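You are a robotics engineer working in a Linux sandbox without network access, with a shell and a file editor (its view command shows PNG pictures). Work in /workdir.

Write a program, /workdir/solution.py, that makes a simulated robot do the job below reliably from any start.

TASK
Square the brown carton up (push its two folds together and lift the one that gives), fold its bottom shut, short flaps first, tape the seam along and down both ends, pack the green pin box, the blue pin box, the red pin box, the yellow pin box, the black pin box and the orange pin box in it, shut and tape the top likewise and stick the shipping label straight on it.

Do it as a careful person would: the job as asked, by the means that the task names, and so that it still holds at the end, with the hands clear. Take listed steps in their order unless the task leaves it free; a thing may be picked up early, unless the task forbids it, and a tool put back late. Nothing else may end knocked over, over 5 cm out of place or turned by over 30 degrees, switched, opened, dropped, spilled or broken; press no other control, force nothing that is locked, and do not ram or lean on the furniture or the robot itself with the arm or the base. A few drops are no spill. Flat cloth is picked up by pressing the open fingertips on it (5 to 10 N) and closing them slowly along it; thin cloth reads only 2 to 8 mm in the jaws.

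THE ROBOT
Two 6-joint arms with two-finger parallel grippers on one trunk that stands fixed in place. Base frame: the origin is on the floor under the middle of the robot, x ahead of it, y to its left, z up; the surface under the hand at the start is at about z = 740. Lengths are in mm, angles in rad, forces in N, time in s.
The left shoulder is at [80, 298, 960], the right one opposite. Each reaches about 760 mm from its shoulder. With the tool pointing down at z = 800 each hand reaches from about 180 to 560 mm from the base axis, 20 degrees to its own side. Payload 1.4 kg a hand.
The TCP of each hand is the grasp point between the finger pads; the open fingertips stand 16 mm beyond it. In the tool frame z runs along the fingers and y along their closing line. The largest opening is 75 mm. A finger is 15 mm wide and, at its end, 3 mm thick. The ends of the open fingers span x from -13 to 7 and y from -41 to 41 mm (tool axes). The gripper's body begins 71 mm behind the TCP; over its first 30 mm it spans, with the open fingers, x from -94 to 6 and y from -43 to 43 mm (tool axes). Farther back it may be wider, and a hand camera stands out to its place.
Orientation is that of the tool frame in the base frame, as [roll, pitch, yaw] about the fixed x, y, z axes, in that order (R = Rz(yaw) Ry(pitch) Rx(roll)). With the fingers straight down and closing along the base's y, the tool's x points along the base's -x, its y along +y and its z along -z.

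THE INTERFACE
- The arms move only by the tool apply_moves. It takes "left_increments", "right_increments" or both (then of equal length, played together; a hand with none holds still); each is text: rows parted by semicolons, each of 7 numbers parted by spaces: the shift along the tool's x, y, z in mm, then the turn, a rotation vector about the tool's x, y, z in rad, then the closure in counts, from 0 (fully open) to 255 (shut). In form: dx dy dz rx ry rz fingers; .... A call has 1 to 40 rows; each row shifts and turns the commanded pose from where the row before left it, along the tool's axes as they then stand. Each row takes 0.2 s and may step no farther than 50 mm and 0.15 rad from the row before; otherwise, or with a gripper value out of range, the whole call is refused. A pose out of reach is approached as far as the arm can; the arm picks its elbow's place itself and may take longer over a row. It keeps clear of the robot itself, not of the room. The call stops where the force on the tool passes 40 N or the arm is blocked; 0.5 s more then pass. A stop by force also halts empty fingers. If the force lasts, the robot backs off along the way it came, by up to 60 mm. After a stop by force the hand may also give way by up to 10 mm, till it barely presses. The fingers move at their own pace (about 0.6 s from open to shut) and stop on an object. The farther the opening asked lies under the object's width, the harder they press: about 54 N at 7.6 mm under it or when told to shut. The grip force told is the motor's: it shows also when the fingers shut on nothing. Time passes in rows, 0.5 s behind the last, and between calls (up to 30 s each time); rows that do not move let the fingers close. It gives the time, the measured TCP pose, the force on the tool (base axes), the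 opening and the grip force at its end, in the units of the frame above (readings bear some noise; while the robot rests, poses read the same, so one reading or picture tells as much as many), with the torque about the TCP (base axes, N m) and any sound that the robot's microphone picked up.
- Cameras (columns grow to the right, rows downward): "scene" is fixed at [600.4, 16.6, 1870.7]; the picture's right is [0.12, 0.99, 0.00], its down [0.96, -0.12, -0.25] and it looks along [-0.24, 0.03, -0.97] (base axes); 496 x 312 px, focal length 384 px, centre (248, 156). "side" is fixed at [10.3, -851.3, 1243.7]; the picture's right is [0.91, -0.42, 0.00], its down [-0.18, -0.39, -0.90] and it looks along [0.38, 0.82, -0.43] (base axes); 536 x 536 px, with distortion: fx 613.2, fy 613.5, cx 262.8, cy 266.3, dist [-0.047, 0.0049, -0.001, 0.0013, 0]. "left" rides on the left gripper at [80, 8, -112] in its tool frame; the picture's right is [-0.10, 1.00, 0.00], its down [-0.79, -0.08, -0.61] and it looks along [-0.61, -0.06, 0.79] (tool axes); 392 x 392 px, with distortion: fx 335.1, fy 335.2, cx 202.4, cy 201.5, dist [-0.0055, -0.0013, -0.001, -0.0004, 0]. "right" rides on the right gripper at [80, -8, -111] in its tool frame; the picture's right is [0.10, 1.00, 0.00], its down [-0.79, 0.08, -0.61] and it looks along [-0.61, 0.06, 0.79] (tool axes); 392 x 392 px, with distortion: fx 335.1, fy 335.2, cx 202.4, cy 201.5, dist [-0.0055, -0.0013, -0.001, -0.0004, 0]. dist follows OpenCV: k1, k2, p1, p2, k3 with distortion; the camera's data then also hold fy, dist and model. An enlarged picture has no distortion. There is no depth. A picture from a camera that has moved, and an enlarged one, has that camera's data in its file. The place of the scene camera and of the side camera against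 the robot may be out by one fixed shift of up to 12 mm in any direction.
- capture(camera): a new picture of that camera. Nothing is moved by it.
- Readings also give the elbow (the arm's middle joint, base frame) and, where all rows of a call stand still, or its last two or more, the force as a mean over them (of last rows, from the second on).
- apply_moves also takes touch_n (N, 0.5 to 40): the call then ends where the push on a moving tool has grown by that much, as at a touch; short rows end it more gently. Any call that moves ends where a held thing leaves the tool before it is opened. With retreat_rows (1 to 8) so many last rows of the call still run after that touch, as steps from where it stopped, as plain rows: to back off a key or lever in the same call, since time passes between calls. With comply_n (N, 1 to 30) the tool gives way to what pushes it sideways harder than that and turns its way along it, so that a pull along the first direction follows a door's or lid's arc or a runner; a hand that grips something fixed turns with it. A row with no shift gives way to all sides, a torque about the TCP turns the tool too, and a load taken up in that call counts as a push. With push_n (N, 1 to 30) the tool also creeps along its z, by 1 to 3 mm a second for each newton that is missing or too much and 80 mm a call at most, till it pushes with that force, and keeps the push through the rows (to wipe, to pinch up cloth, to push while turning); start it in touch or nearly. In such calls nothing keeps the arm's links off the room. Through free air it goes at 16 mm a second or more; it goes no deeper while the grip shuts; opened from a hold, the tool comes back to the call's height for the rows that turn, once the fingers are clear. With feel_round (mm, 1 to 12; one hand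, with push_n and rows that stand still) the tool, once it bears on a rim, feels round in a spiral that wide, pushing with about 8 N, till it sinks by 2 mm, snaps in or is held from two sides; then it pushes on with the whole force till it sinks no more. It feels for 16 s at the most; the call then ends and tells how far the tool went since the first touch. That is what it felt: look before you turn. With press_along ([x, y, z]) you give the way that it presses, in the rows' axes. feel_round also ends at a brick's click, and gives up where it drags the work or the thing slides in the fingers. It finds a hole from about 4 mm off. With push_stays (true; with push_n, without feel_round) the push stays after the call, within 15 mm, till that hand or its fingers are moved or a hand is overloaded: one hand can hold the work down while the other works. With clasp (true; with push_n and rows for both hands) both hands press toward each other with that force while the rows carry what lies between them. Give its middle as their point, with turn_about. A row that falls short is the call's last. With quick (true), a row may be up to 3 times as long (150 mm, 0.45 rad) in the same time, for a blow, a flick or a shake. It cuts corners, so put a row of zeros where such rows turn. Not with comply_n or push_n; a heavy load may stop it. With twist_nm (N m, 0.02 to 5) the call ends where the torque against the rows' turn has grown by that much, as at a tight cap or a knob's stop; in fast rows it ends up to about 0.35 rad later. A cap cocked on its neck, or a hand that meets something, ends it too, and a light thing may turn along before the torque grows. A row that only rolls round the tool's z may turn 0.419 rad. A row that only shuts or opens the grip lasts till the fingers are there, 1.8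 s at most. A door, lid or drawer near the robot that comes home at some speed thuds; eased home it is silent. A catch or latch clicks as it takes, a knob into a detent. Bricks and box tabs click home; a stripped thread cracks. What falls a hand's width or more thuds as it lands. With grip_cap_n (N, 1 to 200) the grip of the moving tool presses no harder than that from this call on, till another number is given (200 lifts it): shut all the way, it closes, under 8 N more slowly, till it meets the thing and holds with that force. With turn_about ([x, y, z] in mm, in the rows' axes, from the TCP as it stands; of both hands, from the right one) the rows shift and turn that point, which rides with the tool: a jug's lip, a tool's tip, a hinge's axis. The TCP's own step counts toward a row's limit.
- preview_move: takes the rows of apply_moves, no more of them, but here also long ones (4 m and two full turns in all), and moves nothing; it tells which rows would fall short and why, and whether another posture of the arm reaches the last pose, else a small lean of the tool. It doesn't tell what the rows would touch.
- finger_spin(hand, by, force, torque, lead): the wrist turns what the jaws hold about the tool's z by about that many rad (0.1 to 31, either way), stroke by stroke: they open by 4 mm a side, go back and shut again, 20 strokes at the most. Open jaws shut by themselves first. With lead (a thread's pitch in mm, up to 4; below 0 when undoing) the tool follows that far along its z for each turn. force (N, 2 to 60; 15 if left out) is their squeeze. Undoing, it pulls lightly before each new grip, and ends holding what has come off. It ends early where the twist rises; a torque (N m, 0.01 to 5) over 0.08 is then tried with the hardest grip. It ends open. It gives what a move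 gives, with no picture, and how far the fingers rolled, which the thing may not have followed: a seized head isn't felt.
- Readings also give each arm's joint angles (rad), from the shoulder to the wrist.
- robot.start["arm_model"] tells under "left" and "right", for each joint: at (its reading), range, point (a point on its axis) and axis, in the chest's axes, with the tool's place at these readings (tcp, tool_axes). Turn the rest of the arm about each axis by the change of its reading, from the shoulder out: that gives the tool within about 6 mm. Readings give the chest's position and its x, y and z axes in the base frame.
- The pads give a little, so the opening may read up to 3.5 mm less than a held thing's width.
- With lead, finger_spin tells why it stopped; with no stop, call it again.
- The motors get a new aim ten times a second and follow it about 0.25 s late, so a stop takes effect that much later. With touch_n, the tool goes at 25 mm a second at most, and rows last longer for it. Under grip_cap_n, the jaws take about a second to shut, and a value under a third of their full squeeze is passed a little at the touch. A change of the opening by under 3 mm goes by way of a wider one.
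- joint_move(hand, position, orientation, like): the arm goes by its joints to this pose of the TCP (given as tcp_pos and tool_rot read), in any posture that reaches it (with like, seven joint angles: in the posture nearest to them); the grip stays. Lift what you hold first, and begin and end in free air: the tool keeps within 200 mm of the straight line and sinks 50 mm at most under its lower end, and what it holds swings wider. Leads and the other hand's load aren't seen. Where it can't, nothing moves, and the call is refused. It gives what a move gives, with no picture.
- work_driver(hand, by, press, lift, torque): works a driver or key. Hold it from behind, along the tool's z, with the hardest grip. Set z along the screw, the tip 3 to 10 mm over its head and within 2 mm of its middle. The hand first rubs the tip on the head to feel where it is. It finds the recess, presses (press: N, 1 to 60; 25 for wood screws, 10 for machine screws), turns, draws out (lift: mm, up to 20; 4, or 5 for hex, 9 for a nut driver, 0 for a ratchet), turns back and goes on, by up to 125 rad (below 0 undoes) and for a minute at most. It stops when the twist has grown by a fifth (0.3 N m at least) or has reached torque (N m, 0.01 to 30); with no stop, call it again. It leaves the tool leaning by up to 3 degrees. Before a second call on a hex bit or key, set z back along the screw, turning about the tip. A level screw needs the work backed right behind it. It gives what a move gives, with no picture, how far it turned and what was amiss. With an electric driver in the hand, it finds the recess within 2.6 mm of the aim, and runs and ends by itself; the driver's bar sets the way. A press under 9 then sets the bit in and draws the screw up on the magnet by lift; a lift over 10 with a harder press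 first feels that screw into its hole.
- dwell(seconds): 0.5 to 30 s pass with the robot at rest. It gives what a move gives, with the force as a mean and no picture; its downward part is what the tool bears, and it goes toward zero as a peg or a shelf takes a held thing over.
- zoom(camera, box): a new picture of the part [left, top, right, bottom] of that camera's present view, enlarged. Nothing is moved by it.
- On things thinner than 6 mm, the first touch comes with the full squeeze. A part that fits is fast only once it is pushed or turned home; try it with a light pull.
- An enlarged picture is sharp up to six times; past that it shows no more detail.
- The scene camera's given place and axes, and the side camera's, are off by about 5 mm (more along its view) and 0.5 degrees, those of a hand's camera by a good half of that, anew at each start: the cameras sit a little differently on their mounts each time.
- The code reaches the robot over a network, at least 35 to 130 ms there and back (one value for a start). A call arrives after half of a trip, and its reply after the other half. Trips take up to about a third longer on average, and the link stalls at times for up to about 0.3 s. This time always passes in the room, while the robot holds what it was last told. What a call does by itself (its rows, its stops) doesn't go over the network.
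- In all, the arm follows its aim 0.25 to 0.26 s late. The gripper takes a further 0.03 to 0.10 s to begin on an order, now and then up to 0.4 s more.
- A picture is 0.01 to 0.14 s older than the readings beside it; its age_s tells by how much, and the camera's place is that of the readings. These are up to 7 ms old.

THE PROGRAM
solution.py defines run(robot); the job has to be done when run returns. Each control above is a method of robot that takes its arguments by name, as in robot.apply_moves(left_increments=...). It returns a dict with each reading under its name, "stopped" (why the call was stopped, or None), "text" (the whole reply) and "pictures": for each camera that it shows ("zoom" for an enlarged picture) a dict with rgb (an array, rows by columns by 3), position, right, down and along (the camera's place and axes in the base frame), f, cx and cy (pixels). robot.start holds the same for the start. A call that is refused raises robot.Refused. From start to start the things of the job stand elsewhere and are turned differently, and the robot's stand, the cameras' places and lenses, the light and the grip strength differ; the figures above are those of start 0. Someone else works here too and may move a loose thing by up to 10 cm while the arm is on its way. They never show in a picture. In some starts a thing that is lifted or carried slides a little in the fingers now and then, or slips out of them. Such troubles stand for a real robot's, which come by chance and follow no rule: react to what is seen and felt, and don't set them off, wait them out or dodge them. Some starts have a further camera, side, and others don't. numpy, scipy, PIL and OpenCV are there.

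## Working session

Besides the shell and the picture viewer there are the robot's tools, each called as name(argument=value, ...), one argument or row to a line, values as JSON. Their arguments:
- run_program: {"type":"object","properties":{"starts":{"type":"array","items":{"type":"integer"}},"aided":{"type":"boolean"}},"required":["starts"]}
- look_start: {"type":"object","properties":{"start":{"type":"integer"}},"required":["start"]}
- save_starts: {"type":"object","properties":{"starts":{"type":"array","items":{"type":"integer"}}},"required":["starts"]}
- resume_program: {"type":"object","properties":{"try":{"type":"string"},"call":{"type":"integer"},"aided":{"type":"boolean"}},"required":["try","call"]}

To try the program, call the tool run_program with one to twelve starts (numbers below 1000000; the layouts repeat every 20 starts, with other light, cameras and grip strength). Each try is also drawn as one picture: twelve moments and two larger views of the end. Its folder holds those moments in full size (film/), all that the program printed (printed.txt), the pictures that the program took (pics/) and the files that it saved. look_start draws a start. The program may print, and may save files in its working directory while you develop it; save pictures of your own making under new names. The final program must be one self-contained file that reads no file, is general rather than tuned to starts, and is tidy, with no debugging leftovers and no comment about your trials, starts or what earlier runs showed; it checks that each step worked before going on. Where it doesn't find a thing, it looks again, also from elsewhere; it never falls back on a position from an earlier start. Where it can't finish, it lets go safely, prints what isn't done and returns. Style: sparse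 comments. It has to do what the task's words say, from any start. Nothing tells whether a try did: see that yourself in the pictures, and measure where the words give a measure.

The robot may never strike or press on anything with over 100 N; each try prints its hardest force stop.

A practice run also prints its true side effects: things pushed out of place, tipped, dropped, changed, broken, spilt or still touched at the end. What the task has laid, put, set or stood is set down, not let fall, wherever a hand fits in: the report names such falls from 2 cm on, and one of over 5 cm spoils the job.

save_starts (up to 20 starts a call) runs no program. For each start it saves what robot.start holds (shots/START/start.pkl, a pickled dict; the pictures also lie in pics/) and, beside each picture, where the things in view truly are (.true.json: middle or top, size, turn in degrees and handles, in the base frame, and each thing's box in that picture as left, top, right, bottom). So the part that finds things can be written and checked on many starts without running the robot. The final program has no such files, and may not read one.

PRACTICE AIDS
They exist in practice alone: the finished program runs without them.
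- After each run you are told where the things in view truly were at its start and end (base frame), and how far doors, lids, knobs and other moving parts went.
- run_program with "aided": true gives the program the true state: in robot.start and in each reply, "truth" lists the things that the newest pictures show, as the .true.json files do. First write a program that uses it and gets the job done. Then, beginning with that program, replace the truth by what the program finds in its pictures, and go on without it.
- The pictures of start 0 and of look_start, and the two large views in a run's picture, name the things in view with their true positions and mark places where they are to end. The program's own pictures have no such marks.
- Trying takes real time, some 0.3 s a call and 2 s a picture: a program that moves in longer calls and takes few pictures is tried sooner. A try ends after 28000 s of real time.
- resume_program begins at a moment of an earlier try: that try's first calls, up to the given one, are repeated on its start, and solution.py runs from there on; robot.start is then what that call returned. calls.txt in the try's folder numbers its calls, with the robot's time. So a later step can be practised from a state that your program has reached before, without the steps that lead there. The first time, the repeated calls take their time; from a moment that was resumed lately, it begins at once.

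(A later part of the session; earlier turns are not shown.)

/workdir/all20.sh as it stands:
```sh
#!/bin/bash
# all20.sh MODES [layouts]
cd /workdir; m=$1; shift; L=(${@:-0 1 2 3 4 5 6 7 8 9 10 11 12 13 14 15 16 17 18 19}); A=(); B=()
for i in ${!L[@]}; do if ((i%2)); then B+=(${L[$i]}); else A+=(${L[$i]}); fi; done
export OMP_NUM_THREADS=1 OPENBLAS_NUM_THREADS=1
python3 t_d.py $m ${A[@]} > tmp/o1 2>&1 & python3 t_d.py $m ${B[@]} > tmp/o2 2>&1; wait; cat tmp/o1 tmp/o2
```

```bash
cd /workdir; cat src/b_motion.py; sed -n 305,366p src/g_carton.py
```

```text
PLAY = rad([0.17, 0.06, 0.03, 0.03, 0.06, 0.08])
FLEX = vec(0.04, 0.04, 0.05, 0.055, 0.055, 0.03)
PLATFORM = (pose(None, [0, 0, 825]), vec(161, 428, 31))
MAST = (pose(None, [-22, 0, 1200]), vec(32, 32, 330))
TIP = vec(0, 0, 16)
PARK = vec(-0.9, -0.45, 1.85, 1.1, 1.57, 0)


class Failed(Exception):
    pass


def need(condition, trouble):
    if not condition:
        raise Failed(trouble)


def succeeds(step, *arguments):
    try:
        step(*arguments)
        return True
    except Failed:
        return False


class Arm:
    """One arm. Poses handed in and out are true ones; the motors' frame differs by the joint offsets."""

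    def __init__(self, name, start):
        self.name, self.side = name, 1 if name == "right" else -1
        self.offset, self.bias, self.way = np.zeros((3, 6))
        self.shift = np.zeros(3)
        self.fingers, self.loads, self.held = 0, {}, None
        self.q = None
        self.take(start)
        self.cmd, self.last, self.lost, self.home = self.read.copy(), None, True, self.q
        self.nominal_mount = self.mount = inv(self.read) @ camera_pose(start["pictures"][name])

    def take(self, reply):
        n = self.name
        self.read = pose(Rotation.from_euler("xyz", reply[n + "_tool_rot"]).as_matrix(), reply[n + "_tcp_pos"])
        q = np.array(reply[n + "_joint angles"])[[0, 1, 3, 4, 5, 6]]
        if self.q is not None:
            self.way = np.clip(self.way + (q - self.q) / 0.003, -1, 1)
        self.q = q
        self.force = np.array(reply.get(n + "_mean force", reply[n + "_force"]), float)
        self.gap, self.squeeze = reply[n + "_finger_gap"], reply[n + "_gripper_force"]

    def fk(self, q):
        return shifted(fk(self.side, q), self.shift)

    def ik(self, T):
        return ik(self.side, shifted(T, -self.shift))[0]

    @property
    def strain(self):
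        return ik(self.side, self.cmd)[0] - self.q

    @property
    def links(self):
        """Joint angles beyond the gears' play and give, without the offsets."""
        return self.q - PLAY * self.way - FLEX * self.strain

    @property
    def now(self):
        return self.fk(self.links + self.offset)

    @property
    def aim(self):
        return self.last if self.last is not None else self.now

    def give(self, q):
        """How far the joints yield to the loads: each a force that the hand exerts, and its point in the tool."""
        if not self.loads:
            return np.zeros(6)
        T, points, ways = chain(self.side, q)
        torque = sum((np.cross(at(T, p) - points, f) * ways).sum(1) for f, p in self.loads.values())
        return torque / STIFFNESS * (1 + FLEX)

    def motor(self, T):
        q = self.ik(T)
        q = q - self.offset + self.bias + self.give(q)
        return fk(self.side, np.clip(q, Q_LOW + 0.004, Q_HIGH - 0.004))

    def margin(self, T):
        q, m = ik(self.side, shifted(T, -self.shift))
        q = q - self.offset
        return min(m + 0.03, (q - Q_LOW).min(), (Q_HIGH - q).min())

    def push(self, force=None, point=TIP):
        """Sets the force that the next moves are to exert."""
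        self.loads.pop("push", None)
        if force is not None:
            self.loads["push"] = np.asarray(force, float), point

    def where(self, frame, point=TIP):
        return at(inv(frame) @ self.now, point)

    def balls(self, q=None):
        q = self.q + self.offset if q is None else q
        return body(self.side, q, 75 * (1 - self.fingers / 255), self.held) + np.r_[self.shift, 0]

    def own_room(self, q):
        """How far the arm is, at these motor angles, from where the robot refuses to go nearer to itself."""
        links, hull = body(self.side, q)[:15], placed(fk(self.side, q), HULL)
        return min(outside(np.vstack([links[4:], hull]), [PLATFORM]), between(hull, links[:5]) - 6)


def camera_pose(picture):
    R = np.array([picture["right"], picture["down"], picture["along"]], float).T
    return pose(Rotation.from_matrix(R).as_matrix(), picture["position"])


def counts(opening):
    return int(round(min(255, max(0, 255 * (1 - opening / 75)))))


class Motion:
    def __init__(self, robot):
        self.robot = robot
        self.L, self.R = Arm("left", robot.start), Arm("right", robot.start)
        self.reply, self.heard = robot.start, ""
        self.blocks = {"table": [block(pose(), 0, 1000, -1000, 1000, TABLE - 100, TABLE)],
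                       "leaflet": [block(pose(ry(0.42), [560, 0, 850]), -25, 25, -330, 330, -200, 200)]}

    def took(self, reply):
        self.reply = reply
        self.L.take(reply)
        self.R.take(reply)
        self.heard += "".join(line for line in reply["text"].splitlines() if line.startswith("heard"))

    def other(self, arm):
        return self.L if arm is self.R else self.R

    def play(self, plans, **options):
        """Sends motor poses, a row each. Returns why it stopped, or None."""
        total = len(next(iter(plans.values())))
        for first in range(0, total, 40):
            text = {}
            for arm, poses in plans.items():
                rows, last = [], arm.cmd
                for T in poses[first:first + 40]:
                    D = inv(last) @ T
                    rows.append(" ".join(f"{v:.5f}" for v in [*D[:3, 3], *rotvec(D[:3, :3])]) + f" {arm.fingers}")
                    last = T
                text[arm.name + "_increments"] = ";".join(rows)
            self.took(self.robot.apply_moves(**text, **options))
            stopped = self.reply["stopped"]
            for arm in (self.L, self.R):
                part = plans[arm][first:first + 40] if arm in plans else [arm.cmd]
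                if stopped:
                    arm.cmd = arm.read if "measured one" in stopped else nearest_on([arm.cmd] + part, arm.read)
                    arm.last = arm.last if arm not in plans and not arm.loads else None
                else:
                    arm.cmd = part[-1]
                arm.lost |= bool(stopped) or arm.name + " hand out of reach" in self.reply["text"]
            if stopped:
                return stopped
        return None

    def move(self, paths, step=30.0, turn=0.1, rest=0, **options):
        """Straight lines through true poses; the arms pass their waypoints together."""
        paths = {arm: [p] if isinstance(p, np.ndarray) else list(p) for arm, p in paths.items()}
        count = max(len(p) for p in paths.values())
        paths = {arm: [arm.aim] + p + p[-1:] * (count - len(p)) for arm, p in paths.items()}
        plans = {arm: [] for arm in paths}
        for k in range(count):
            gaps = np.array([gap_between(p[k], p[k + 1]) for p in paths.values()])
            n = max(1, math.ceil(max(gaps[:, 0].max() / step, gaps[:, 1].max() / turn) - 1e-6))
            for arm, p in paths.items():
                plans[arm] += [arm.motor(blend(p[k], p[k + 1], (i + 1) / n)) for i in range(n)]
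        for arm, p in paths.items():
            plans[arm] = eased(arm, arm.motor(p[0]), plans[arm])
        stopped = self.play(refined({arm: p + p[-1:] * rest for arm, p in plans.items()}), **options)
        for arm, p in paths.items():
            arm.last = None if stopped else p[-1]
        need(not stopped or "touch_n" in options, stopped)
        return stopped

    def hold(self, *arms, rows=2, **options):
        return self.play({arm: [arm.cmd] * rows for arm in arms}, **options)

    def grip(self, arms, opening, **options):
        arms = [arms] if isinstance(arms, Arm) else arms
        for arm in arms:
            arm.fingers = counts(opening)
        return self.hold(*arms, rows=1, **options)

    def settle(self, *arms, tolerance=1.8, tries=3):
        """Trims the joint commands until the readings match the aims; for free air."""
        for _ in range(tries):
            off = {arm: arm.aim for arm in arms
                   if max(np.divide(gap_between(arm.now, arm.aim), (1, 0.01))) > tolerance}
            if not off:
                return
            for arm, T in off.items():
                arm.bias = np.clip(arm.bias + 0.9 * (arm.ik(T) - arm.links - arm.offset), -0.2, 0.2)
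            self.move(off)

    def room(self, arm, q, ignore=(), other=None):
        """Least distance of the arm, at these joint angles, from all that it could meet."""
        balls = arm.balls(q)
        gaps = [outside(balls[4:], self.things(ignore) + [MAST]), arm.own_room(q - arm.offset) - 5]
        if arm.held is not None:
            load = balls[-len(arm.held):]
            gaps += [outside(load, [PLATFORM]) + 10, between(load, np.vstack([balls[:5], [60, -300 * arm.side, 900, 50]]))]
        if "arm" not in ignore:
            gaps.append(between(balls, self.other(arm).balls() if other is None else other) - 30)
        return min(gaps)

    def things(self, ignore=()):
        return [b for name, parts in self.blocks.items() if name not in ignore for b in parts]

    def ease(self, arm, poses, ignore=("arm",), floor=-math.inf):
        """1 where all poses are well within reach and clear, below 0 where one isn't; gives up under floor."""
        ease = min(1.0, min(arm.margin(T) for T in poses) / 0.3)
        for T in poses:
            if ease <= floor:
                break
            ease = min(ease, self.room(arm, arm.ik(T), ignore) / 20)
        return ease

    def route(self, arm, goal, ignore=()):
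        """Joint waypoints to the goal that keep clear of everything."""
        first = arm.ik(arm.aim)
        ends = [min(18, self.room(arm, q, ignore) - 3) for q in (first, goal)]

        def shortfall(qs):
            worst = 0
            for a, b in zip(qs, qs[1:]):
                for q in np.linspace(a, b, 2 + int(abs(b - a).max() / 0.09))[1:]:
                    wanted = min(18, *(e + 40 * abs(q - end).max() for e, end in zip(ends, (first, goal))))
                    worst = max(worst, wanted - self.room(arm, q, ignore))
                    if worst > least:
                        return worst
            return worst

        def raised(q, by):
            return np.clip(q + by * vec(0, -0.9, 0.25, 0.4, 0, 0), Q_LOW + 0.05, Q_HIGH - 0.05)

        rng = np.random.default_rng(0)
        middle = (first + goal) / 2
        options = [[], [raised(middle, 0.3)], [raised(first, 0.3), raised(goal, 0.3)], [raised(middle, 0.6)],
                   [raised(first, 0.6), raised(goal, 0.6)], [raised(first, 0.3), PARK, raised(goal, 0.3)]]
        options += [[np.clip(raised(middle, 0.4) + rng.normal(0, 0.2 + k / 150, 6), Q_LOW + 0.1, Q_HIGH - 0.1)]
                    for k in range(60)]
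        best, least = None, math.inf
        for via in options:
            if all(abs(ik(arm.side, fk(arm.side, q))[0] - q).max() < 1e-3 for q in via):
                lack = shortfall([first] + via + [goal])
                if lack < least:
                    best, least = via, lack
                if lack <= 0:
                    break
        return [first] + best + [goal]

    def travel(self, goals, rate=0.12, ignore=()):
        """Goes by the joints, through free air, to poses or joint angles."""
        goals = {arm: T if T.ndim == 2 else arm.fk(T) for arm, T in goals.items()}
        plans = {}
        for arm, T in goals.items():
            self.resume(arm)
            qs = self.route(arm, arm.ik(T), ignore + (("arm",) if len(goals) > 1 else ()))
            path = [q for a, b in zip(qs, qs[1:]) for q in np.linspace(a, b, 2 + int(abs(b - a).max() / rate))[1:]]
            if arm.held is None:
                arm.bias = np.zeros(6)
            plans[arm] = eased(arm, arm.motor(arm.aim), [arm.motor(arm.fk(q)) for q in path])
        count = max(len(p) for p in plans.values())
        stopped = self.play(refined({arm: p + p[-1:] * (count - len(p)) for arm, p in plans.items()}))
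        for arm, T in goals.items():
            arm.last = None if stopped else T
        need(not stopped, stopped)

    def resume(self, arm):
        """After a stop the commanded pose is known only roughly; this sets it anew."""
        if arm.lost:
            T = arm.motor(arm.now)
            try:
                self.took(self.robot.joint_move(hand=arm.name, position=list(T[:3, 3]),
                                                orientation=list(Rotation.from_matrix(T[:3, :3]).as_euler("xyz"))))
                arm.cmd, arm.last, arm.lost = T, None, False
            except self.robot.Refused:
                pass

    def park(self, *arms):
        away = {arm: PARK for arm in arms if arm.last is None or abs(arm.ik(arm.last) - PARK).max() > 0.01}
        if away:
            self.travel(away)

    def rise(self, arm, height):
        """Straight up, or as nearly so as the arm reaches."""
        arm.last, now = None, arm.now
        inward = unit((vec(60, -300 * arm.side, 0) - now[:3, 3]) * [1, 1, 0])
        for share, back in itertools.product((1, 0.5), (0, 0.25, 0.5)):
            T = shifted(now, share * height * (Z + back * inward))
            if arm.margin(T) > min(0.12, arm.margin(now)):
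                succeeds(self.move, {arm: T}) or succeeds(self.move, {arm: T})
                return

    def withdraw(self, *arms):
        """After a mishap: eases off, opens any grip, rises and parks."""
        for arm in arms:
            arm.loads, arm.held, arm.bias, arm.last = {}, None, np.zeros(6), None
            if arm.squeeze > 5 and arm.fingers > 225:
                self.grip(arm, min(75, arm.gap + 14))
        for arm in arms:
            if abs(arm.q + arm.offset - PARK).max() > 0.3:
                self.rise(arm, np.clip(TABLE + 215 - arm.now[2, 3], 50, 150))
            succeeds(self.park, arm) or succeeds(self.park, arm)

    def persist(self, step, tries=3):
        """Tries a step anew, from a fresh look, where it fails."""
        for attempt in range(tries):
            try:
                return step(attempt)
            except Failed as trouble:
                self.note("failed", str(trouble)[:90])
                if attempt == tries - 1:
                    raise
                self.withdraw(self.R, self.L)

    def note(self, *a):
        pass

    def holds(self, arm, width, tolerance=4.0):
        return abs(arm.gap - width) < tolerance


def best_of(options, worth):
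    """The best option and its worth; worth gets the best so far, to give up early."""
    best, most = None, -math.inf
    for option in options:
        value = worth(option, most)
        if value > most:
            best, most = option, value
    return best, most


def eased(arm, first, poses, rows=5):
    """Spreads a change of trim or load over the first rows."""
    jump = ik(arm.side, arm.cmd)[0] - ik(arm.side, first)[0]
    rows = min(rows, len(poses))
    return [fk(arm.side, ik(arm.side, T)[0] + jump * (1 - (i + 1) / rows)) if i + 1 < rows else T
            for i, T in enumerate(poses)]


def refined(plans):
    """Splits rows that are too long for the robot."""
    out = {arm: [] for arm in plans}
    last = {arm: arm.cmd for arm in plans}
    for k in range(len(next(iter(plans.values())))):
        gaps = np.array([gap_between(last[arm], p[k]) for arm, p in plans.items()])
        n = max(1, math.ceil(max(gaps[:, 0].max() / 48, gaps[:, 1].max() / 0.145)))
        for arm, p in plans.items():
            out[arm] += [blend(last[arm], p[k], (i + 1) / n) for i in range(n)]
            last[arm] = p[k]
    return out


def nearest_on(poses, T):
    """The pose on a polyline of poses that is nearest to T."""
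    best, least = poses[0], math.inf
    for A, B in zip(poses, poses[1:]):
        d = np.r_[B[:3, 3] - A[:3, 3], 100 * rotvec(B[:3, :3] @ A[:3, :3].T)]
        e = np.r_[T[:3, 3] - A[:3, 3], 100 * rotvec(T[:3, :3] @ A[:3, :3].T)]
        s = min(1.0, max(0.0, d @ e / (d @ d + 1e-9)))
        miss = np.linalg.norm(e - s * d)
        if miss < least:
            best, least = blend(A, B, s), miss
    return best

    def draw_to(self, goal, shape):
        """Slides the open carton over the table by one of its long flaps."""
        def step(attempt):
            self.locate(shape)
            for k in range(3):
                far, turn = gap_between(self.carton, goal)
                if far < 7 + 3 * k and turn < rad(3 + k):
                    return
                self.draw(goal, shape[0][4])
                self.locate(shape)

        self.persist(step)

    def draw(self, goal, rim):
        L = self.L
        path = [blend(self.carton, goal, s) for s in np.linspace(0, 1, 5)]

        def pinching(option, C, up=0.0):
            u, v, lean = option
            return C @ tip([u, v, rim - 22 + up], rx(-rad(lean)) @ -Z, Y)

        def worth(option, floor):
            poses = [pinching(option, C, up) for C, up in [(path[0], 42), (path[-1], 60)] + [(C, 0) for C in path]]
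            cost = option[1] / 400 + 0.4 * (option[0] < 0) + 0.1 * (option[2] > 40)
            return self.ease(L, poses, ("arm", "carton"), floor + cost) - cost

        option, ease = best_of(itertools.product((81.5, -81.5), (0, 40, 80), (35, 20, 50)), worth)
        self.note("clasp", option, ease)
        L.fingers = counts(40)
        self.travel({L: pinching(option, path[0], 42)})
        self.settle(L)
        self.move({L: pinching(option, path[0])}, step=15)
        self.grip(L, 0)
        self.note("drawing", L.gap)
        need(self.holds(L, 3, 2), "the fingers missed the flap")
        self.move({L: [pinching(option, C) for C in path]}, step=14, turn=0.07, rest=2)
        self.settle(L, tries=2)
        self.grip(L, 40)
        self.move({L: pinching(option, goal, 60)})
        self.carton = goal

    def tip_up(self):
        """Pinches the near flap of the top wall and tips the open tube onto its far end."""
        C, spot = self.carton, self.standing_spot

        def tilted(angle, up=22.0):
            a, F = rad(angle), blend(C, shifted(spot, 8 * Y), angle / 90)
            F[0, 3] = np.interp(angle, [0, 12, 45, 90], [C[0, 3], max(C[0, 3], 335), max(spot[0, 3], 340), spot[0, 3]])
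            return F @ pose(ry(a), (128 * math.sin(a) + 82 * math.cos(a) + up) * Z) @ pose(None, -82 * Z)

        def pinching(option, F, bend):
            arm, v, yaw, _ = option
            way = rz(arm.side * rad(yaw))
            return F @ pose(ry(rad(bend)), [-48, v - 28, 162]) @ tip([-50, 0, 0], way[:, 0], -arm.side * way[:, 1])

        def way_in(option):
            T = pinching(option, C, option[3])
            return [shifted(T @ pose(None, -back * Z), up * Z) for back, up in ((50, 15), (34, -7), (0, -7), (0, 0))]

        def way_up(option):
            return [pinching(option, tilted(*t), 6) for t in (
```

```bash
cd /workdir; (./all20.sh qbuptl > tmp/dry_new.txt 2>&1 &) ; cat src/c_vision.py src/d_find.py
```

```text
TOUR = {"left": [[-0.46, 0.59, 1.19, 1.4, 0.49, 0.05], [-0.37, 0.18, 2.52, 0.48, 0.41, 0.6],
                 [0.75, -0.79, 2.22, 0.61, 1.66, 0.89], [1.2, -0.42, 2.06, 1.15, 2.12, 1.67],
                 [0.25, 0.63, 1.06, 1.31, 1.27, 0.38], [0.67, 0.41, 1.62, 1.4, 2.29, -0.65],
                 [1.19, -0.04, 2.48, 0.11, 2.64, -1.78], [0.53, 0.11, 2.42, -0.48, 2.16, -0.69]],
        "right": [[0.95, -0.19, 1.44, 1.2, 2.13, -1.61], [0.16, 0.14, 2.35, -0.5, 0.94, 0.25],
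                  [0.38, 0.36, 0.99, 1.37, 1.44, 0.37], [-0.22, 0.65, 1.25, 1.33, 0.84, -0.18],
                  [0.74, -0.1, 2.52, -0.11, 1.69, 0.72], [1.1, -0.35, 2.2, 1.07, 2.2, 1.79],
                  [0.01, -0.42, 2.37, 0.17, 0.85, 1.86], [-0.03, 0.55, 1.32, 1.25, 0.51, 1.41]]}


class View:
    """A picture without distortion and the place of its camera."""

    def __init__(self, picture, T, arm=None):
        self.rgb, self.T = np.ascontiguousarray(picture["rgb"]), T
        self.f, self.centre = picture["f"], vec(picture["cx"], picture["cy"]) - 0.5
        self.side, self.links = (arm.side, arm.links) if arm else (0, None)
        self.free, self.blurred, self.flutes = np.ones(self.rgb.shape[:2], np.uint8), {}, None

    def pixels(self, points):
        c = at(inv(self.T), points)
        return self.f * c[..., :2] / np.maximum(c[..., 2:], 1) + self.centre

    def rays(self, pixels):
        d = (np.asarray(pixels, float) - self.centre) / self.f
        return np.concatenate([d, np.ones_like(d[..., :1])], -1) @ self.T[:3, :3].T

    def on_level(self, pixels, z):
        d = self.rays(pixels)
        return self.T[:3, 3] + d * (z - self.T[2, 3]) / np.minimum(d[..., 2:], -1e-3)

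    def plan(self, frame, half, step=1.0):
        """The picture laid on a frame's x-y plane (rows run along x), and where it shows anything."""
        n = np.round(np.divide(half, step)).astype(int)
        B = (inv(self.T) @ frame)[:3]
        B = np.column_stack([B[:, 1] * step, B[:, 0] * step, B[:, 3] - step * (B[:, :2] @ n)])
        H = np.array([[self.f, 0, self.centre[0]], [0, self.f, self.centre[1]], [0, 0, 1]]) @ B
        size, flags = (2 * int(n[1]) + 1, 2 * int(n[0]) + 1), cv2.WARP_INVERSE_MAP
        coarser = min(8, round(step * self.f / max(50, (inv(self.T) @ frame)[2, 3])))
        if coarser not in self.blurred:
            self.blurred[coarser] = cv2.GaussianBlur(self.rgb.astype(np.float32), (0, 0), 0.3 * coarser + 0.1)
        rgb = self.blurred[coarser]
        ahead = B[2, 0] * np.arange(size[0]) + B[2, 1] * np.arange(size[1])[:, None] + B[2, 2] > 30
        return (cv2.warpPerspective(rgb, H, size, flags=flags | cv2.INTER_LINEAR, borderMode=cv2.BORDER_REPLICATE),
                cv2.warpPerspective(self.free, H, size, flags=flags | cv2.INTER_NEAREST) * ahead)

    def hide(self, balls):
        for c, r in zip(at(inv(self.T), balls[:, :3]), balls[:, 3]):
            if c[2] > r + 10:
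                u = np.clip(self.f * c[:2] / c[2] + self.centre, -1e4, 1e4)
                cv2.circle(self.free, (int(u[0]), int(u[1])), int(1.15 * self.f * r / c[2]) + 2, 0, -1)


def features(view):
    sift = cv2.SIFT_create(700, contrastThreshold=0.02, enable_precise_upscale=True)
    keys, marks = sift.detectAndCompute(cv2.cvtColor(view.rgb, cv2.COLOR_RGB2GRAY), view.free)
    if len(keys) < 2:
        return np.zeros((0, 2)), np.zeros((0, 128))
    return (np.array([k.pt for k in keys]) - view.centre) / view.f, np.sqrt(marks / marks.sum(1, keepdims=True))


def crossing(origins, rays, index):
    """For each index, the point nearest to its rays."""
    rays = rays / np.linalg.norm(rays, axis=1, keepdims=True)
    across = np.eye(3) - rays[:, :, None] * rays[:, None, :]
    A, b = summed(index, across), summed(index, across @ origins[..., None])
    return np.linalg.solve(A + 1e-7 * np.eye(3), b)[..., 0]


def summed(index, values):
    return np.add.reduceat(values, np.flatnonzero(np.r_[1, np.diff(index)]))


def matches(views, marks):
    """Pairs of (view, feature) that look alike."""
    pairs = []
    for i, k in itertools.combinations(range(len(views)), 2):
        if (views[i].side or views[k].side) and len(marks[i]) and len(marks[k]):
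            far = 2 - 2 * marks[i] @ marks[k].T
            best, two = far.argmin(1), np.partition(far, 1, axis=1)[:, :2]
            good = np.flatnonzero((two[:, 0] < 0.55 * two[:, 1]) & (far.argmin(0)[best] == np.arange(len(best))))
            pairs += [((i, a), (k, best[a])) for a in good]
    return pairs


def joined(pairs):
    parent, tracks = {}, {}

    def root(a):
        while parent.setdefault(a, a) != a:
            a = parent[a]
        return a

    for a, b in pairs:
        parent[root(a)] = root(b)
    for a in parent:
        tracks.setdefault(root(a), []).append(a)
    return [t for t in tracks.values() if len({i for i, _ in t}) == len(t)]


class Bundle:
    """Fits each arm's joint offsets, camera mount and base shift, and the scene camera's place, to the views."""
    SPREAD = np.r_[np.tile(np.repeat([0.01, 0.05, 0.004, 2, 4], 3), 2), [0.01] * 3, [8] * 3]

    def __init__(self, views, arms):
        self.views, self.arms = views, {arm.side: arm for arm in arms}
        self.spots, marks = zip(*map(features, views))
        self.x = np.zeros(36)
        pairs = matches(views, marks)
        pairs = [p for p, ok in zip(pairs, self.adjust(pairs, [40])[1] < 45) if ok]
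        self.adjust(pairs[::1 + len(pairs) // 2500], [25, 25, 12, 12, 6, 6, 3, 3, 1.5, 1.5], True)
        tracks = joined([p for p, ok in zip(pairs, self.adjust(pairs, [1])[1] < 2.0) if ok])
        points, miss = self.adjust(tracks, [1.5, 1, 0.7, 0.5, 0.5, 0.5], True, 0.001)
        self.points = points[(miss < 1) & (np.array([len(t) for t in tracks]) > 2)]
        self.ties = sum(m < 1 and any(not views[i].side for i, _ in t) for t, m in zip(tracks, miss))

    def shift(self, side):
        """The readings are nearly true at the pose in which the arm started."""
        x, home = self.x[15 * (side > 0):], self.arms[side].home
        T, points, ways = chain(side, home + x[:6])
        return x[12:15] + fk(side, home)[:3, 3] - T[:3, 3], -np.cross(ways, T[:3, 3] - points)

    def camera(self, view, slack=0.0):
        """Its pose, and the twist of that pose for each unknown."""
        x, twists = self.x, np.zeros((36, 6))
        if view.side:
            first = 15 * (view.side > 0)
            T, points, ways = chain(view.side, view.links + x[first:first + 6] + slack)
            shift, change = self.shift(view.side)
            twists[first:first + 6] = np.c_[ways, np.cross(points + shift, ways) + change]
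            twists[first + 12:first + 15, 3:] = np.eye(3)
            own = np.c_[ways, np.cross(points + shift, ways)]
            T, first = shifted(T, shift) @ self.arms[view.side].nominal_mount, first + 6
        else:
            T, first, own = view.T, 30, np.zeros((6, 6))
        T = T @ pose(rot(x[first:first + 3]), x[first + 3:first + 6])
        ways = T[:3, :3].T
        twists[first:first + 6] = np.block([[ways, np.cross(T[:3, 3], ways)], [0 * ways, ways]])
        return T, twists, own

    def adjust(self, tracks, scales, fit=False, slack=0.0):
        """Robust Gauss-Newton steps; slack lets each view's joints stray a little."""
        seen = np.array([i for t in tracks for i, _ in t])
        index = np.array([k for k, t in enumerate(tracks) for _ in t])
        spots = np.array([self.spots[i][a] for t in tracks for i, a in t])
        focal = np.array([v.f for v in self.views])[seen, None]
        stray = np.zeros((len(self.views), 6))
        points = None
        for scale in scales:
            poses, twists, joints = map(np.array, zip(*[self.camera(v, s * slack) for v, s in zip(self.views, stray)]))
            moves = twists * self.SPREAD[:, None]
            if slack:
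                own = np.eye(len(stray))[:, :, None, None] * joints * slack
                moves = np.concatenate([moves, own.reshape(len(stray), -1, 6)], 1)
            R, origins = poses[seen, :3, :3], poses[seen, :3, 3]
            if points is None or not slack:
                points = crossing(origins, (R @ np.c_[spots, np.ones(len(spots))][..., None])[..., 0], index)
            c = ((points[index] - origins)[:, None] @ R)[:, 0]
            depth = np.maximum(c[:, 2:], 1)
            r = (c[:, :2] / depth - spots) * focal
            inside = (abs(points - [450, 0, 880]) < [420, 900, 230]).all(1)[index] & (c[:, 2] > 80)
            miss = np.where(inside, np.linalg.norm(r, axis=1), 1e3)
            if not fit:
                break
            w = (inside / np.sqrt(scale ** 2 + miss ** 2))[:, None]
            Jp = np.concatenate([np.broadcast_to(np.eye(2), (len(c), 2, 2)), -(c[:, :2] / depth)[..., None]], 2)
            Jp = (w * focal / depth)[..., None] * Jp @ R.transpose(0, 2, 1)
            J = -np.concatenate([np.cross(points[index][:, None], Jp), Jp], 2) @ moves.transpose(0, 2, 1)[seen]
            r = (w * r)[..., None]
            Hp = np.linalg.inv(summed(index, Jp.transpose(0, 2, 1) @ Jp) + 1e-6 * np.eye(3))
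            gp, W = summed(index, Jp.transpose(0, 2, 1) @ r), summed(index, J.transpose(0, 2, 1) @ Jp)
            J, WH = J.reshape(-1, J.shape[2]), W @ Hp
            prior = np.r_[self.x / self.SPREAD, stray.ravel()][:J.shape[1]]
            H = J.T @ J + np.eye(len(prior)) - np.tensordot(WH, W, ([0, 2], [0, 2]))
            step = -np.linalg.solve(H, J.T @ r.ravel() + prior - (WH @ gp).sum(0)[:, 0])
            points = points - (Hp @ (gp + (step @ W)[..., None]))[..., 0]
            self.x += step[:36] * self.SPREAD
            if slack:
                stray += step[36:].reshape(-1, 6)
        return points, np.maximum.reduceat(miss, np.flatnonzero(np.r_[1, np.diff(index)]))


def oblong(x0, x1, y0, y1, z=0.0):
    return [(x0, x1, y0, y0, z), (x0, x1, y1, y1, z), (x0, x0, y0, y1, z), (x1, x1, y0, y1, z)]


def bounds(edges):
    e = np.array([edge[:5] for edge in edges])
    return e[:, 0].min(), e[:, 1].max(), e[:, 2].min(), e[:, 3].max(), e[:, 4].max()


def ring(x, y, r, z):
    h = 0.25 * r
    return [e for s in (-r, r) for e in ((x - h, x + h, y + s, y + s, z), (x + s, x + s, y - h, y + h, z))]


WOOD = vec(0.64, 0.53, 0.40)
COLOURS = {"green": (0.33, 0.52, 0.36), "blue": (0.28, 0.42, 0.65), "red": (0.68, 0.32, 0.3),
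           "yellow": (0.84, 0.68, 0.26), "black": (0.25, 0.24, 0.25), "orange": (0.84, 0.46, 0.27)}
# Patterns: (x0, x1, y0, y1, brightness), or a disc where y1 is None. Edges: (x0, x1, y0, y1, z), along x or y.
BOX_PATTERN = [(-39, 39, -18, 18, 0.0), (-33, 33, -12.5, 12.5, 1.0)]
BOX_EDGES = oblong(-33, 33, -12.7, 12.7)
LABEL_PATTERN = [(-56, 56, -25, 79, 0.0), (-38, 38, -57, 57, 1.0), (-26, 26, -44, -24, 0.6)]
LABEL_EDGES = oblong(-38, 38, -57, 57)
GUN_PATTERN = [(-315, -45, 0, 115, 0.0), (-295, -165, 22, 45, 1.0), (-106.5, 58.5, 54, None, 0.3),
               (-106.5, 58.5, 37, None, 1.0)]
GUN_EDGES = [(-290, -170, b, b, 11) for b in (22.8, 43.8)] + ring(-106.5, 58.5, 37, 25) * 3 + ring(0, 0, 12, 25) * 3
FLAT_EDGES = ([(u, u, -270, -52, 12) for u in (-128, -48, 48, 128)] + [(u, u, -48, 110, 10) for u in (-124, -44, 44, 124)]
              + [(-48, 48, 111, 111, 8), (-48, 48, -272, -272, 10)]
              + [(a, b, v, v, z) for a, b in ((-124, -50), (50, 124))
                 for v, z in ((-51, 12), (-49, 12), (-51, 12), (-49, 12), (108, 8), (-269, 10))])
LEAFLET_LEAN = rad(19)


def white_of(view):
    """The colour of white in a picture, from the wood of the table."""
    rgb, seen = view.plan(level(400, 0, TABLE), (200, 650), 8)
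    pixels = rgb[seen > 0]
    warmth = np.log((pixels[:, 0] + 5) / (pixels[:, 2] + 5))
    return np.median(pixels[abs(warmth - np.percentile(warmth, 70)) < 0.1], 0) / WOOD.astype(np.float32)


def paleness(rgb):
    return rgb.min(2)


def redness(rgb):
    return np.clip((rgb[..., 0] - rgb[..., 1]) / (rgb[..., 0] + rgb[..., 1] + 0.2), 0.08, 0.4) * 2


def search(view, frame, half, feature, pattern, turns, step=2.0, count=1):
    """Places in a frame's plane where the picture is most like a pattern: (likeness, pose), best first."""
    rgb, seen = view.plan(frame, half, step)
    if seen.mean() < 0.05:
        return []
    picture = feature(rgb / white_of(view))
    picture[seen == 0] = np.median(picture[seen > 0])
    x0, x1, y0, y1, _ = pattern[0]
    middle = vec(x0 + x1, y0 + y1, 0) / 2
    n = int(math.hypot(x1 - x0, y1 - y0) / 2 / step) + 1
    grid = np.mgrid[-n:n + 0.6:0.5, -n:n + 0.6:0.5].transpose(1, 2, 0) * step - step / 4
    best, way = np.zeros((2, *picture.shape), np.float32)
    for turn in turns:
        x, y = np.moveaxis(grid @ rz(turn)[:2, :2] + middle[:2], 2, 0)
        drawn = np.zeros((*x.shape, 2), np.float32)
        for a, b, c, d, value in pattern:
            drawn[np.hypot(x - a, y - b) < c if d is None else (x > a) & (x < b) & (y > c) & (y < d)] = value, 1
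        shape, mask = cv2.split(cv2.resize(drawn, (2 * n + 1,) * 2, interpolation=cv2.INTER_AREA))
        shape, mask = shape - mask * shape.sum() / mask.sum(), mask / mask.sum()
        shape /= np.sqrt((shape ** 2).sum() * (mask > 0).sum())
        spread = cv2.filter2D(picture ** 2, -1, mask) - cv2.filter2D(picture, -1, mask) ** 2
        likeness = cv2.filter2D(picture, -1, shape) / np.sqrt(np.maximum(spread, 0) + 0.003)
        way[likeness > best] = turn
        best = np.maximum(best, likeness)
    found = []
    for _ in range(count):
        i, k = np.unravel_index(best.argmax(), best.shape)
        place = (vec(i, k) - np.array(best.shape) // 2) * step
        found.append((float(best[i, k]), frame @ level(*place, 0, float(way[i, k])) @ pose(None, -middle)))
        cv2.circle(best, (int(k), int(i)), int(36 / step), 0, -1)
    return found


def edge_sums(view, frame, half, step, cut):
    """Running sums of edge strength along x and along y."""
    rgb, seen = view.plan(frame, half, step)
    rgb = np.log(np.maximum(rgb, 0) + 15)
    seen = cv2.erode(seen, np.ones((5, 5), np.uint8))
    bonus = view.flutes.plan(frame, half, step)[0] - 0.24 if cut else 0
    sums = []
    for axis in (0, 1):
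        smooth = cv2.blur(rgb, (1, 9) if axis == 0 else (9, 1))
        slope = cv2.Sobel(smooth, -1, 1 - axis, axis, scale=0.125)
        strength = np.sqrt(cv2.transform(slope * slope, np.ones((1, 3)) / 3))
        sums.append(np.cumsum(np.where(seen > 0, strength / (strength + 0.04) - 0.2 + bonus, 0), axis, np.float32))
    return sums


def flutes_in(view, distance):
    """The view with a picture of the brown dashes that cut edges of corrugated card show."""
    scale = view.f / distance
    rgb = np.log(view.rgb / white_of(view) + np.float32(0.06))
    grey = cv2.GaussianBlur(rgb.mean(2), (0, 0), 0.6)
    x, y = cv2.Sobel(grey, -1, 1, 0, scale=scale / 8), cv2.Sobel(grey, -1, 0, 1, scale=scale / 8)
    a, b, c, warmth = (cv2.GaussianBlur(m, (0, 0), 2.5 * scale) for m in (x * x, y * y, x * y, rgb[..., 0] - rgb[..., 2]))
    dashes = np.sqrt(np.maximum((a + b) / 2 - np.hypot((a - b) / 2, c), 0))
    flutes = copy.copy(view)
    flutes.rgb, flutes.blurred = 0.35 * np.clip(dashes / 0.025 - 0.2, 0, 1) * np.clip(warmth / 0.2 - 0.3, 0, 1), {}
    return flutes


def skewed(angle):
    """Leans the x axis toward -y."""
    return pose(np.column_stack([rz(-angle)[:, 0], Y, Z]))


def fit_edges(views, edges, frame, reach, turns, step, skew=0.0, pull=0.0):
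    """Shifts and turns a frame in its plane until the edges lie on those in the pictures: (score, pose).

    Edges with a name are cut through card; of those with the same name, the best counts. pull favours small shifts."""
    names, kinds = [e[5] if len(e) > 5 else k for k, e in enumerate(edges)], [(e[4], len(e) > 5) for e in edges]
    edges = np.array([e[:4] for e in edges], float)
    r = int(reach / step)
    middle = vec(edges[:, :2].min() + edges[:, :2].max(), edges[:, 2:].min() + edges[:, 2:].max(), 0) / 2
    cells = np.round((edges - middle[[0, 0, 1, 1]]) / step).astype(int)
    n = np.array([abs(cells[:, :2]).max(), abs(cells[:, 2:]).max()]) + r + 1
    cells += np.repeat(n - r, 2)
    scores = np.zeros((len(turns), 2 * r + 1, 2 * r + 1))
    for (score, turn), view in itertools.product(zip(scores, turns), views):
        sums = {(z, cut): edge_sums(view, frame @ level(*middle[:2], z, turn) @ skewed(skew), n * step, step, cut)
                for z, cut in set(kinds)}
        best = {}
        for name, kind, (i0, i1, k0, k1) in zip(names, kinds, cells):
            total = sums[kind][int(i0 == i1)]
            along = total[i1:, k1:][:2 * r + 1, :2 * r + 1] - total[i0:, k0:][:2 * r + 1, :2 * r + 1]
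            best[name] = np.maximum(best.get(name, along), along)
        score += sum(best.values())
    scores /= len(views) * sum(dict(zip(names, cells @ [-1, 1, -1, 1])).values())
    favour = -pull * np.minimum(np.hypot(*np.mgrid[-r:r + 1, -r:r + 1]) * step, 50)
    peak = np.array(np.unravel_index((scores + favour).argmax(), scores.shape))
    place = peak.astype(float)
    for axis, e in enumerate(np.eye(3, dtype=int)):
        if 0 < peak[axis] < scores.shape[axis] - 1:
            a, b, c = (scores[peak[0] + s].max() if axis == 0 else scores[tuple(peak + s * e)] for s in (-1, 0, 1))
            place[axis] += (a - c) / (2 * (a - 2 * b + c) - 1e-9)
    turn = np.interp(place[0], range(len(turns)), turns)
    shift = at(skewed(skew), np.r_[(place[1:] - r) * step, 0])
    return scores[tuple(peak)], frame @ level(*middle[:2], 0, turn) @ pose(None, shift - middle)


def fit_carton(view, edges, guess, reach, turn, skews=(0.0,)):
    """Fits the edges, and those on the table that face the camera, first roughly, then finely: (score, pose, skew)."""
    def best(frame, reach, turns, step, skews):
        return max(((*fit_edges([view], edges, frame, reach, turns, step, s, 6e-4), s) for s in skews), key=lambda fit: fit[0])

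    (x0, x1, y0, y1, _), (x, y, _) = bounds(edges), at(inv(guess), view.T[:3, 3])
    edges = edges + [foot for foot, facing in zip(oblong(x0, x1, y0, y1), (y0 - y, y - y1, x0 - x, x - x1)) if facing > 50]
    view.flutes = view.flutes or flutes_in(view, (inv(view.T) @ guess)[2, 3] - 150)
    _, frame, skew = best(guess, reach, spread_of(turn, 1.5), 2.1 + reach / 160, skews)
    return best(frame, 5, spread_of(1.5, 0.5), 1.0, skew + spread_of(2, 1) if len(skews) > 1 else skews)


def spread_of(limit, step):
    return rad(np.arange(-limit, limit + step / 2, step))


def colour_of(view, box):
    """How far the band on a pin box's lid is from the likeliest colour, and that colour's name."""
    rgb, seen = view.plan(box, (36, 21), 1.0)
    white = np.percentile(rgb[6:-6, 4:25], 85, axis=(0, 1))
    band, ends = rgb[:, 30:].reshape(-1, 3) / white, rgb[[0, 1, -2, -1], 5:25].reshape(-1, 3) / white
    colour, rim = (np.log(np.median(a[a.min(1) <= np.percentile(a.min(1), 60)], 0) + 0.1) for a in (band, ends))
    far = {name: np.linalg.norm((colour - np.log(np.add(c, 0.1))) @ (np.eye(3) - 0.25)) for name, c in COLOURS.items()}
    name = min(far, key=far.get)
    lettering = np.diff(paleness(rgb[8:-8, 32:38] / white), axis=0).std()
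    return far[name] + 0.5 * np.linalg.norm((colour - rim) @ (np.eye(3) - 0.25)) + 1 - seen.mean() - min(0.3, 4 * lettering), name


def find_boxes(view, middle, half):
    """Pin boxes in a picture, by colour: (doubt, pose of the lid's middle)."""
    found = {}
    for likeness, label in search(view, level(*middle[:2], TABLE + 30), half, paleness, BOX_PATTERN,
                                  rad(np.arange(0, 180, 10)), step=2.5, count=9):
        if likeness > 0.5:
            score, label = fit_edges([view], BOX_EDGES, label, 3, spread_of(6, 2), 0.8)
            ways = [label @ level(0, 6.5, 0), label @ level(0, -6.5, 0, math.pi)]
            (doubt, name), box = min(((colour_of(view, box), box) for box in ways), key=lambda a: a[0][0])
            if score > 0.4 and doubt < min(0.25, found.get(name, [1])[0]):
                found[name] = doubt, box
    return found


def find_gun(view, middle, half):
    for likeness, gun in search(view, level(*middle[:2], TABLE + 50), half, redness, GUN_PATTERN,
                                spread_of(178, 4), step=4):
        if likeness > 0.73:
            return fit_edges([view], GUN_EDGES, shifted(gun, -21 * Z), 10, spread_of(4, 1), 1.0)[1]
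    return None


def gun_stays(view, gun):
    """False if the red that shows round the gun's place lies elsewhere than on its handle and core."""
    rgb, seen = view.plan(gun @ pose(None, [-180, 45, 20]), (190, 130), 2.0)
    a, b = np.mgrid[-370:11:2, -85:176:2]
    red = (redness(rgb / white_of(view)) > 0.53) & (seen > 0)
    own = (np.hypot(a + 106.5, b - 58.5) < 43) | (abs(b - 33) < 20) & (abs(a + 225) < 80)
    return (red & own).sum() > max(150, 0.85 * red.sum())


def find_label(view, middle, half):
    for likeness, label in search(view, level(*middle[:2], TABLE + 75), half, paleness, LABEL_PATTERN,
                                  rad(np.arange(-150, -30, 5)), step=3, count=2):
        score, label = fit_edges([view], LABEL_EDGES, label, 6, spread_of(5, 1), 0.7)
        if likeness > 0.7 and score > 0.4:
            return label
    return None


def find_flat(views, guess, reach):
    """The flat carton: the frame lies under the middle of the long wall that rests on the table."""
    edges = [(*e[:4], 11) for e in FLAT_EDGES]
    flat = fit_edges(views, edges, guess, reach, spread_of(18, 1.2), 2.5)[1]
    return fit_edges(views, FLAT_EDGES, flat, 7, spread_of(1.5, 0.5), 1.0)


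def find_leaflet(points, views):
    """The middle of the leaflet's foot; x points away from the robot."""
    points = points[(points[:, 2] > TABLE + 45) & (points[:, 0] > 420) & (abs(points[:, 1]) < 350)]
    foot = points[:, 0] - (points[:, 2] - TABLE) * math.tan(LEAFLET_LEAN)
    points, foot = (a[abs(foot - np.median(foot)) < 18] for a in (points, foot))
    middle = (points[:, 1].min() + points[:, 1].max()) / 2
    slope, x = np.polyfit(points[:, 1] - middle, foot, 1)
    frame = level(x, middle, TABLE, -math.atan(slope))
    face = frame @ pose(ry(LEAFLET_LEAN - math.pi / 2))
    face = fit_edges(views, [(20, 290, y, y, 0) for y in (-210, 210)], face, 90, [0.0], 3.0)[1]
    return frame @ pose(None, (inv(frame) @ face)[1, 3] * Y)
```

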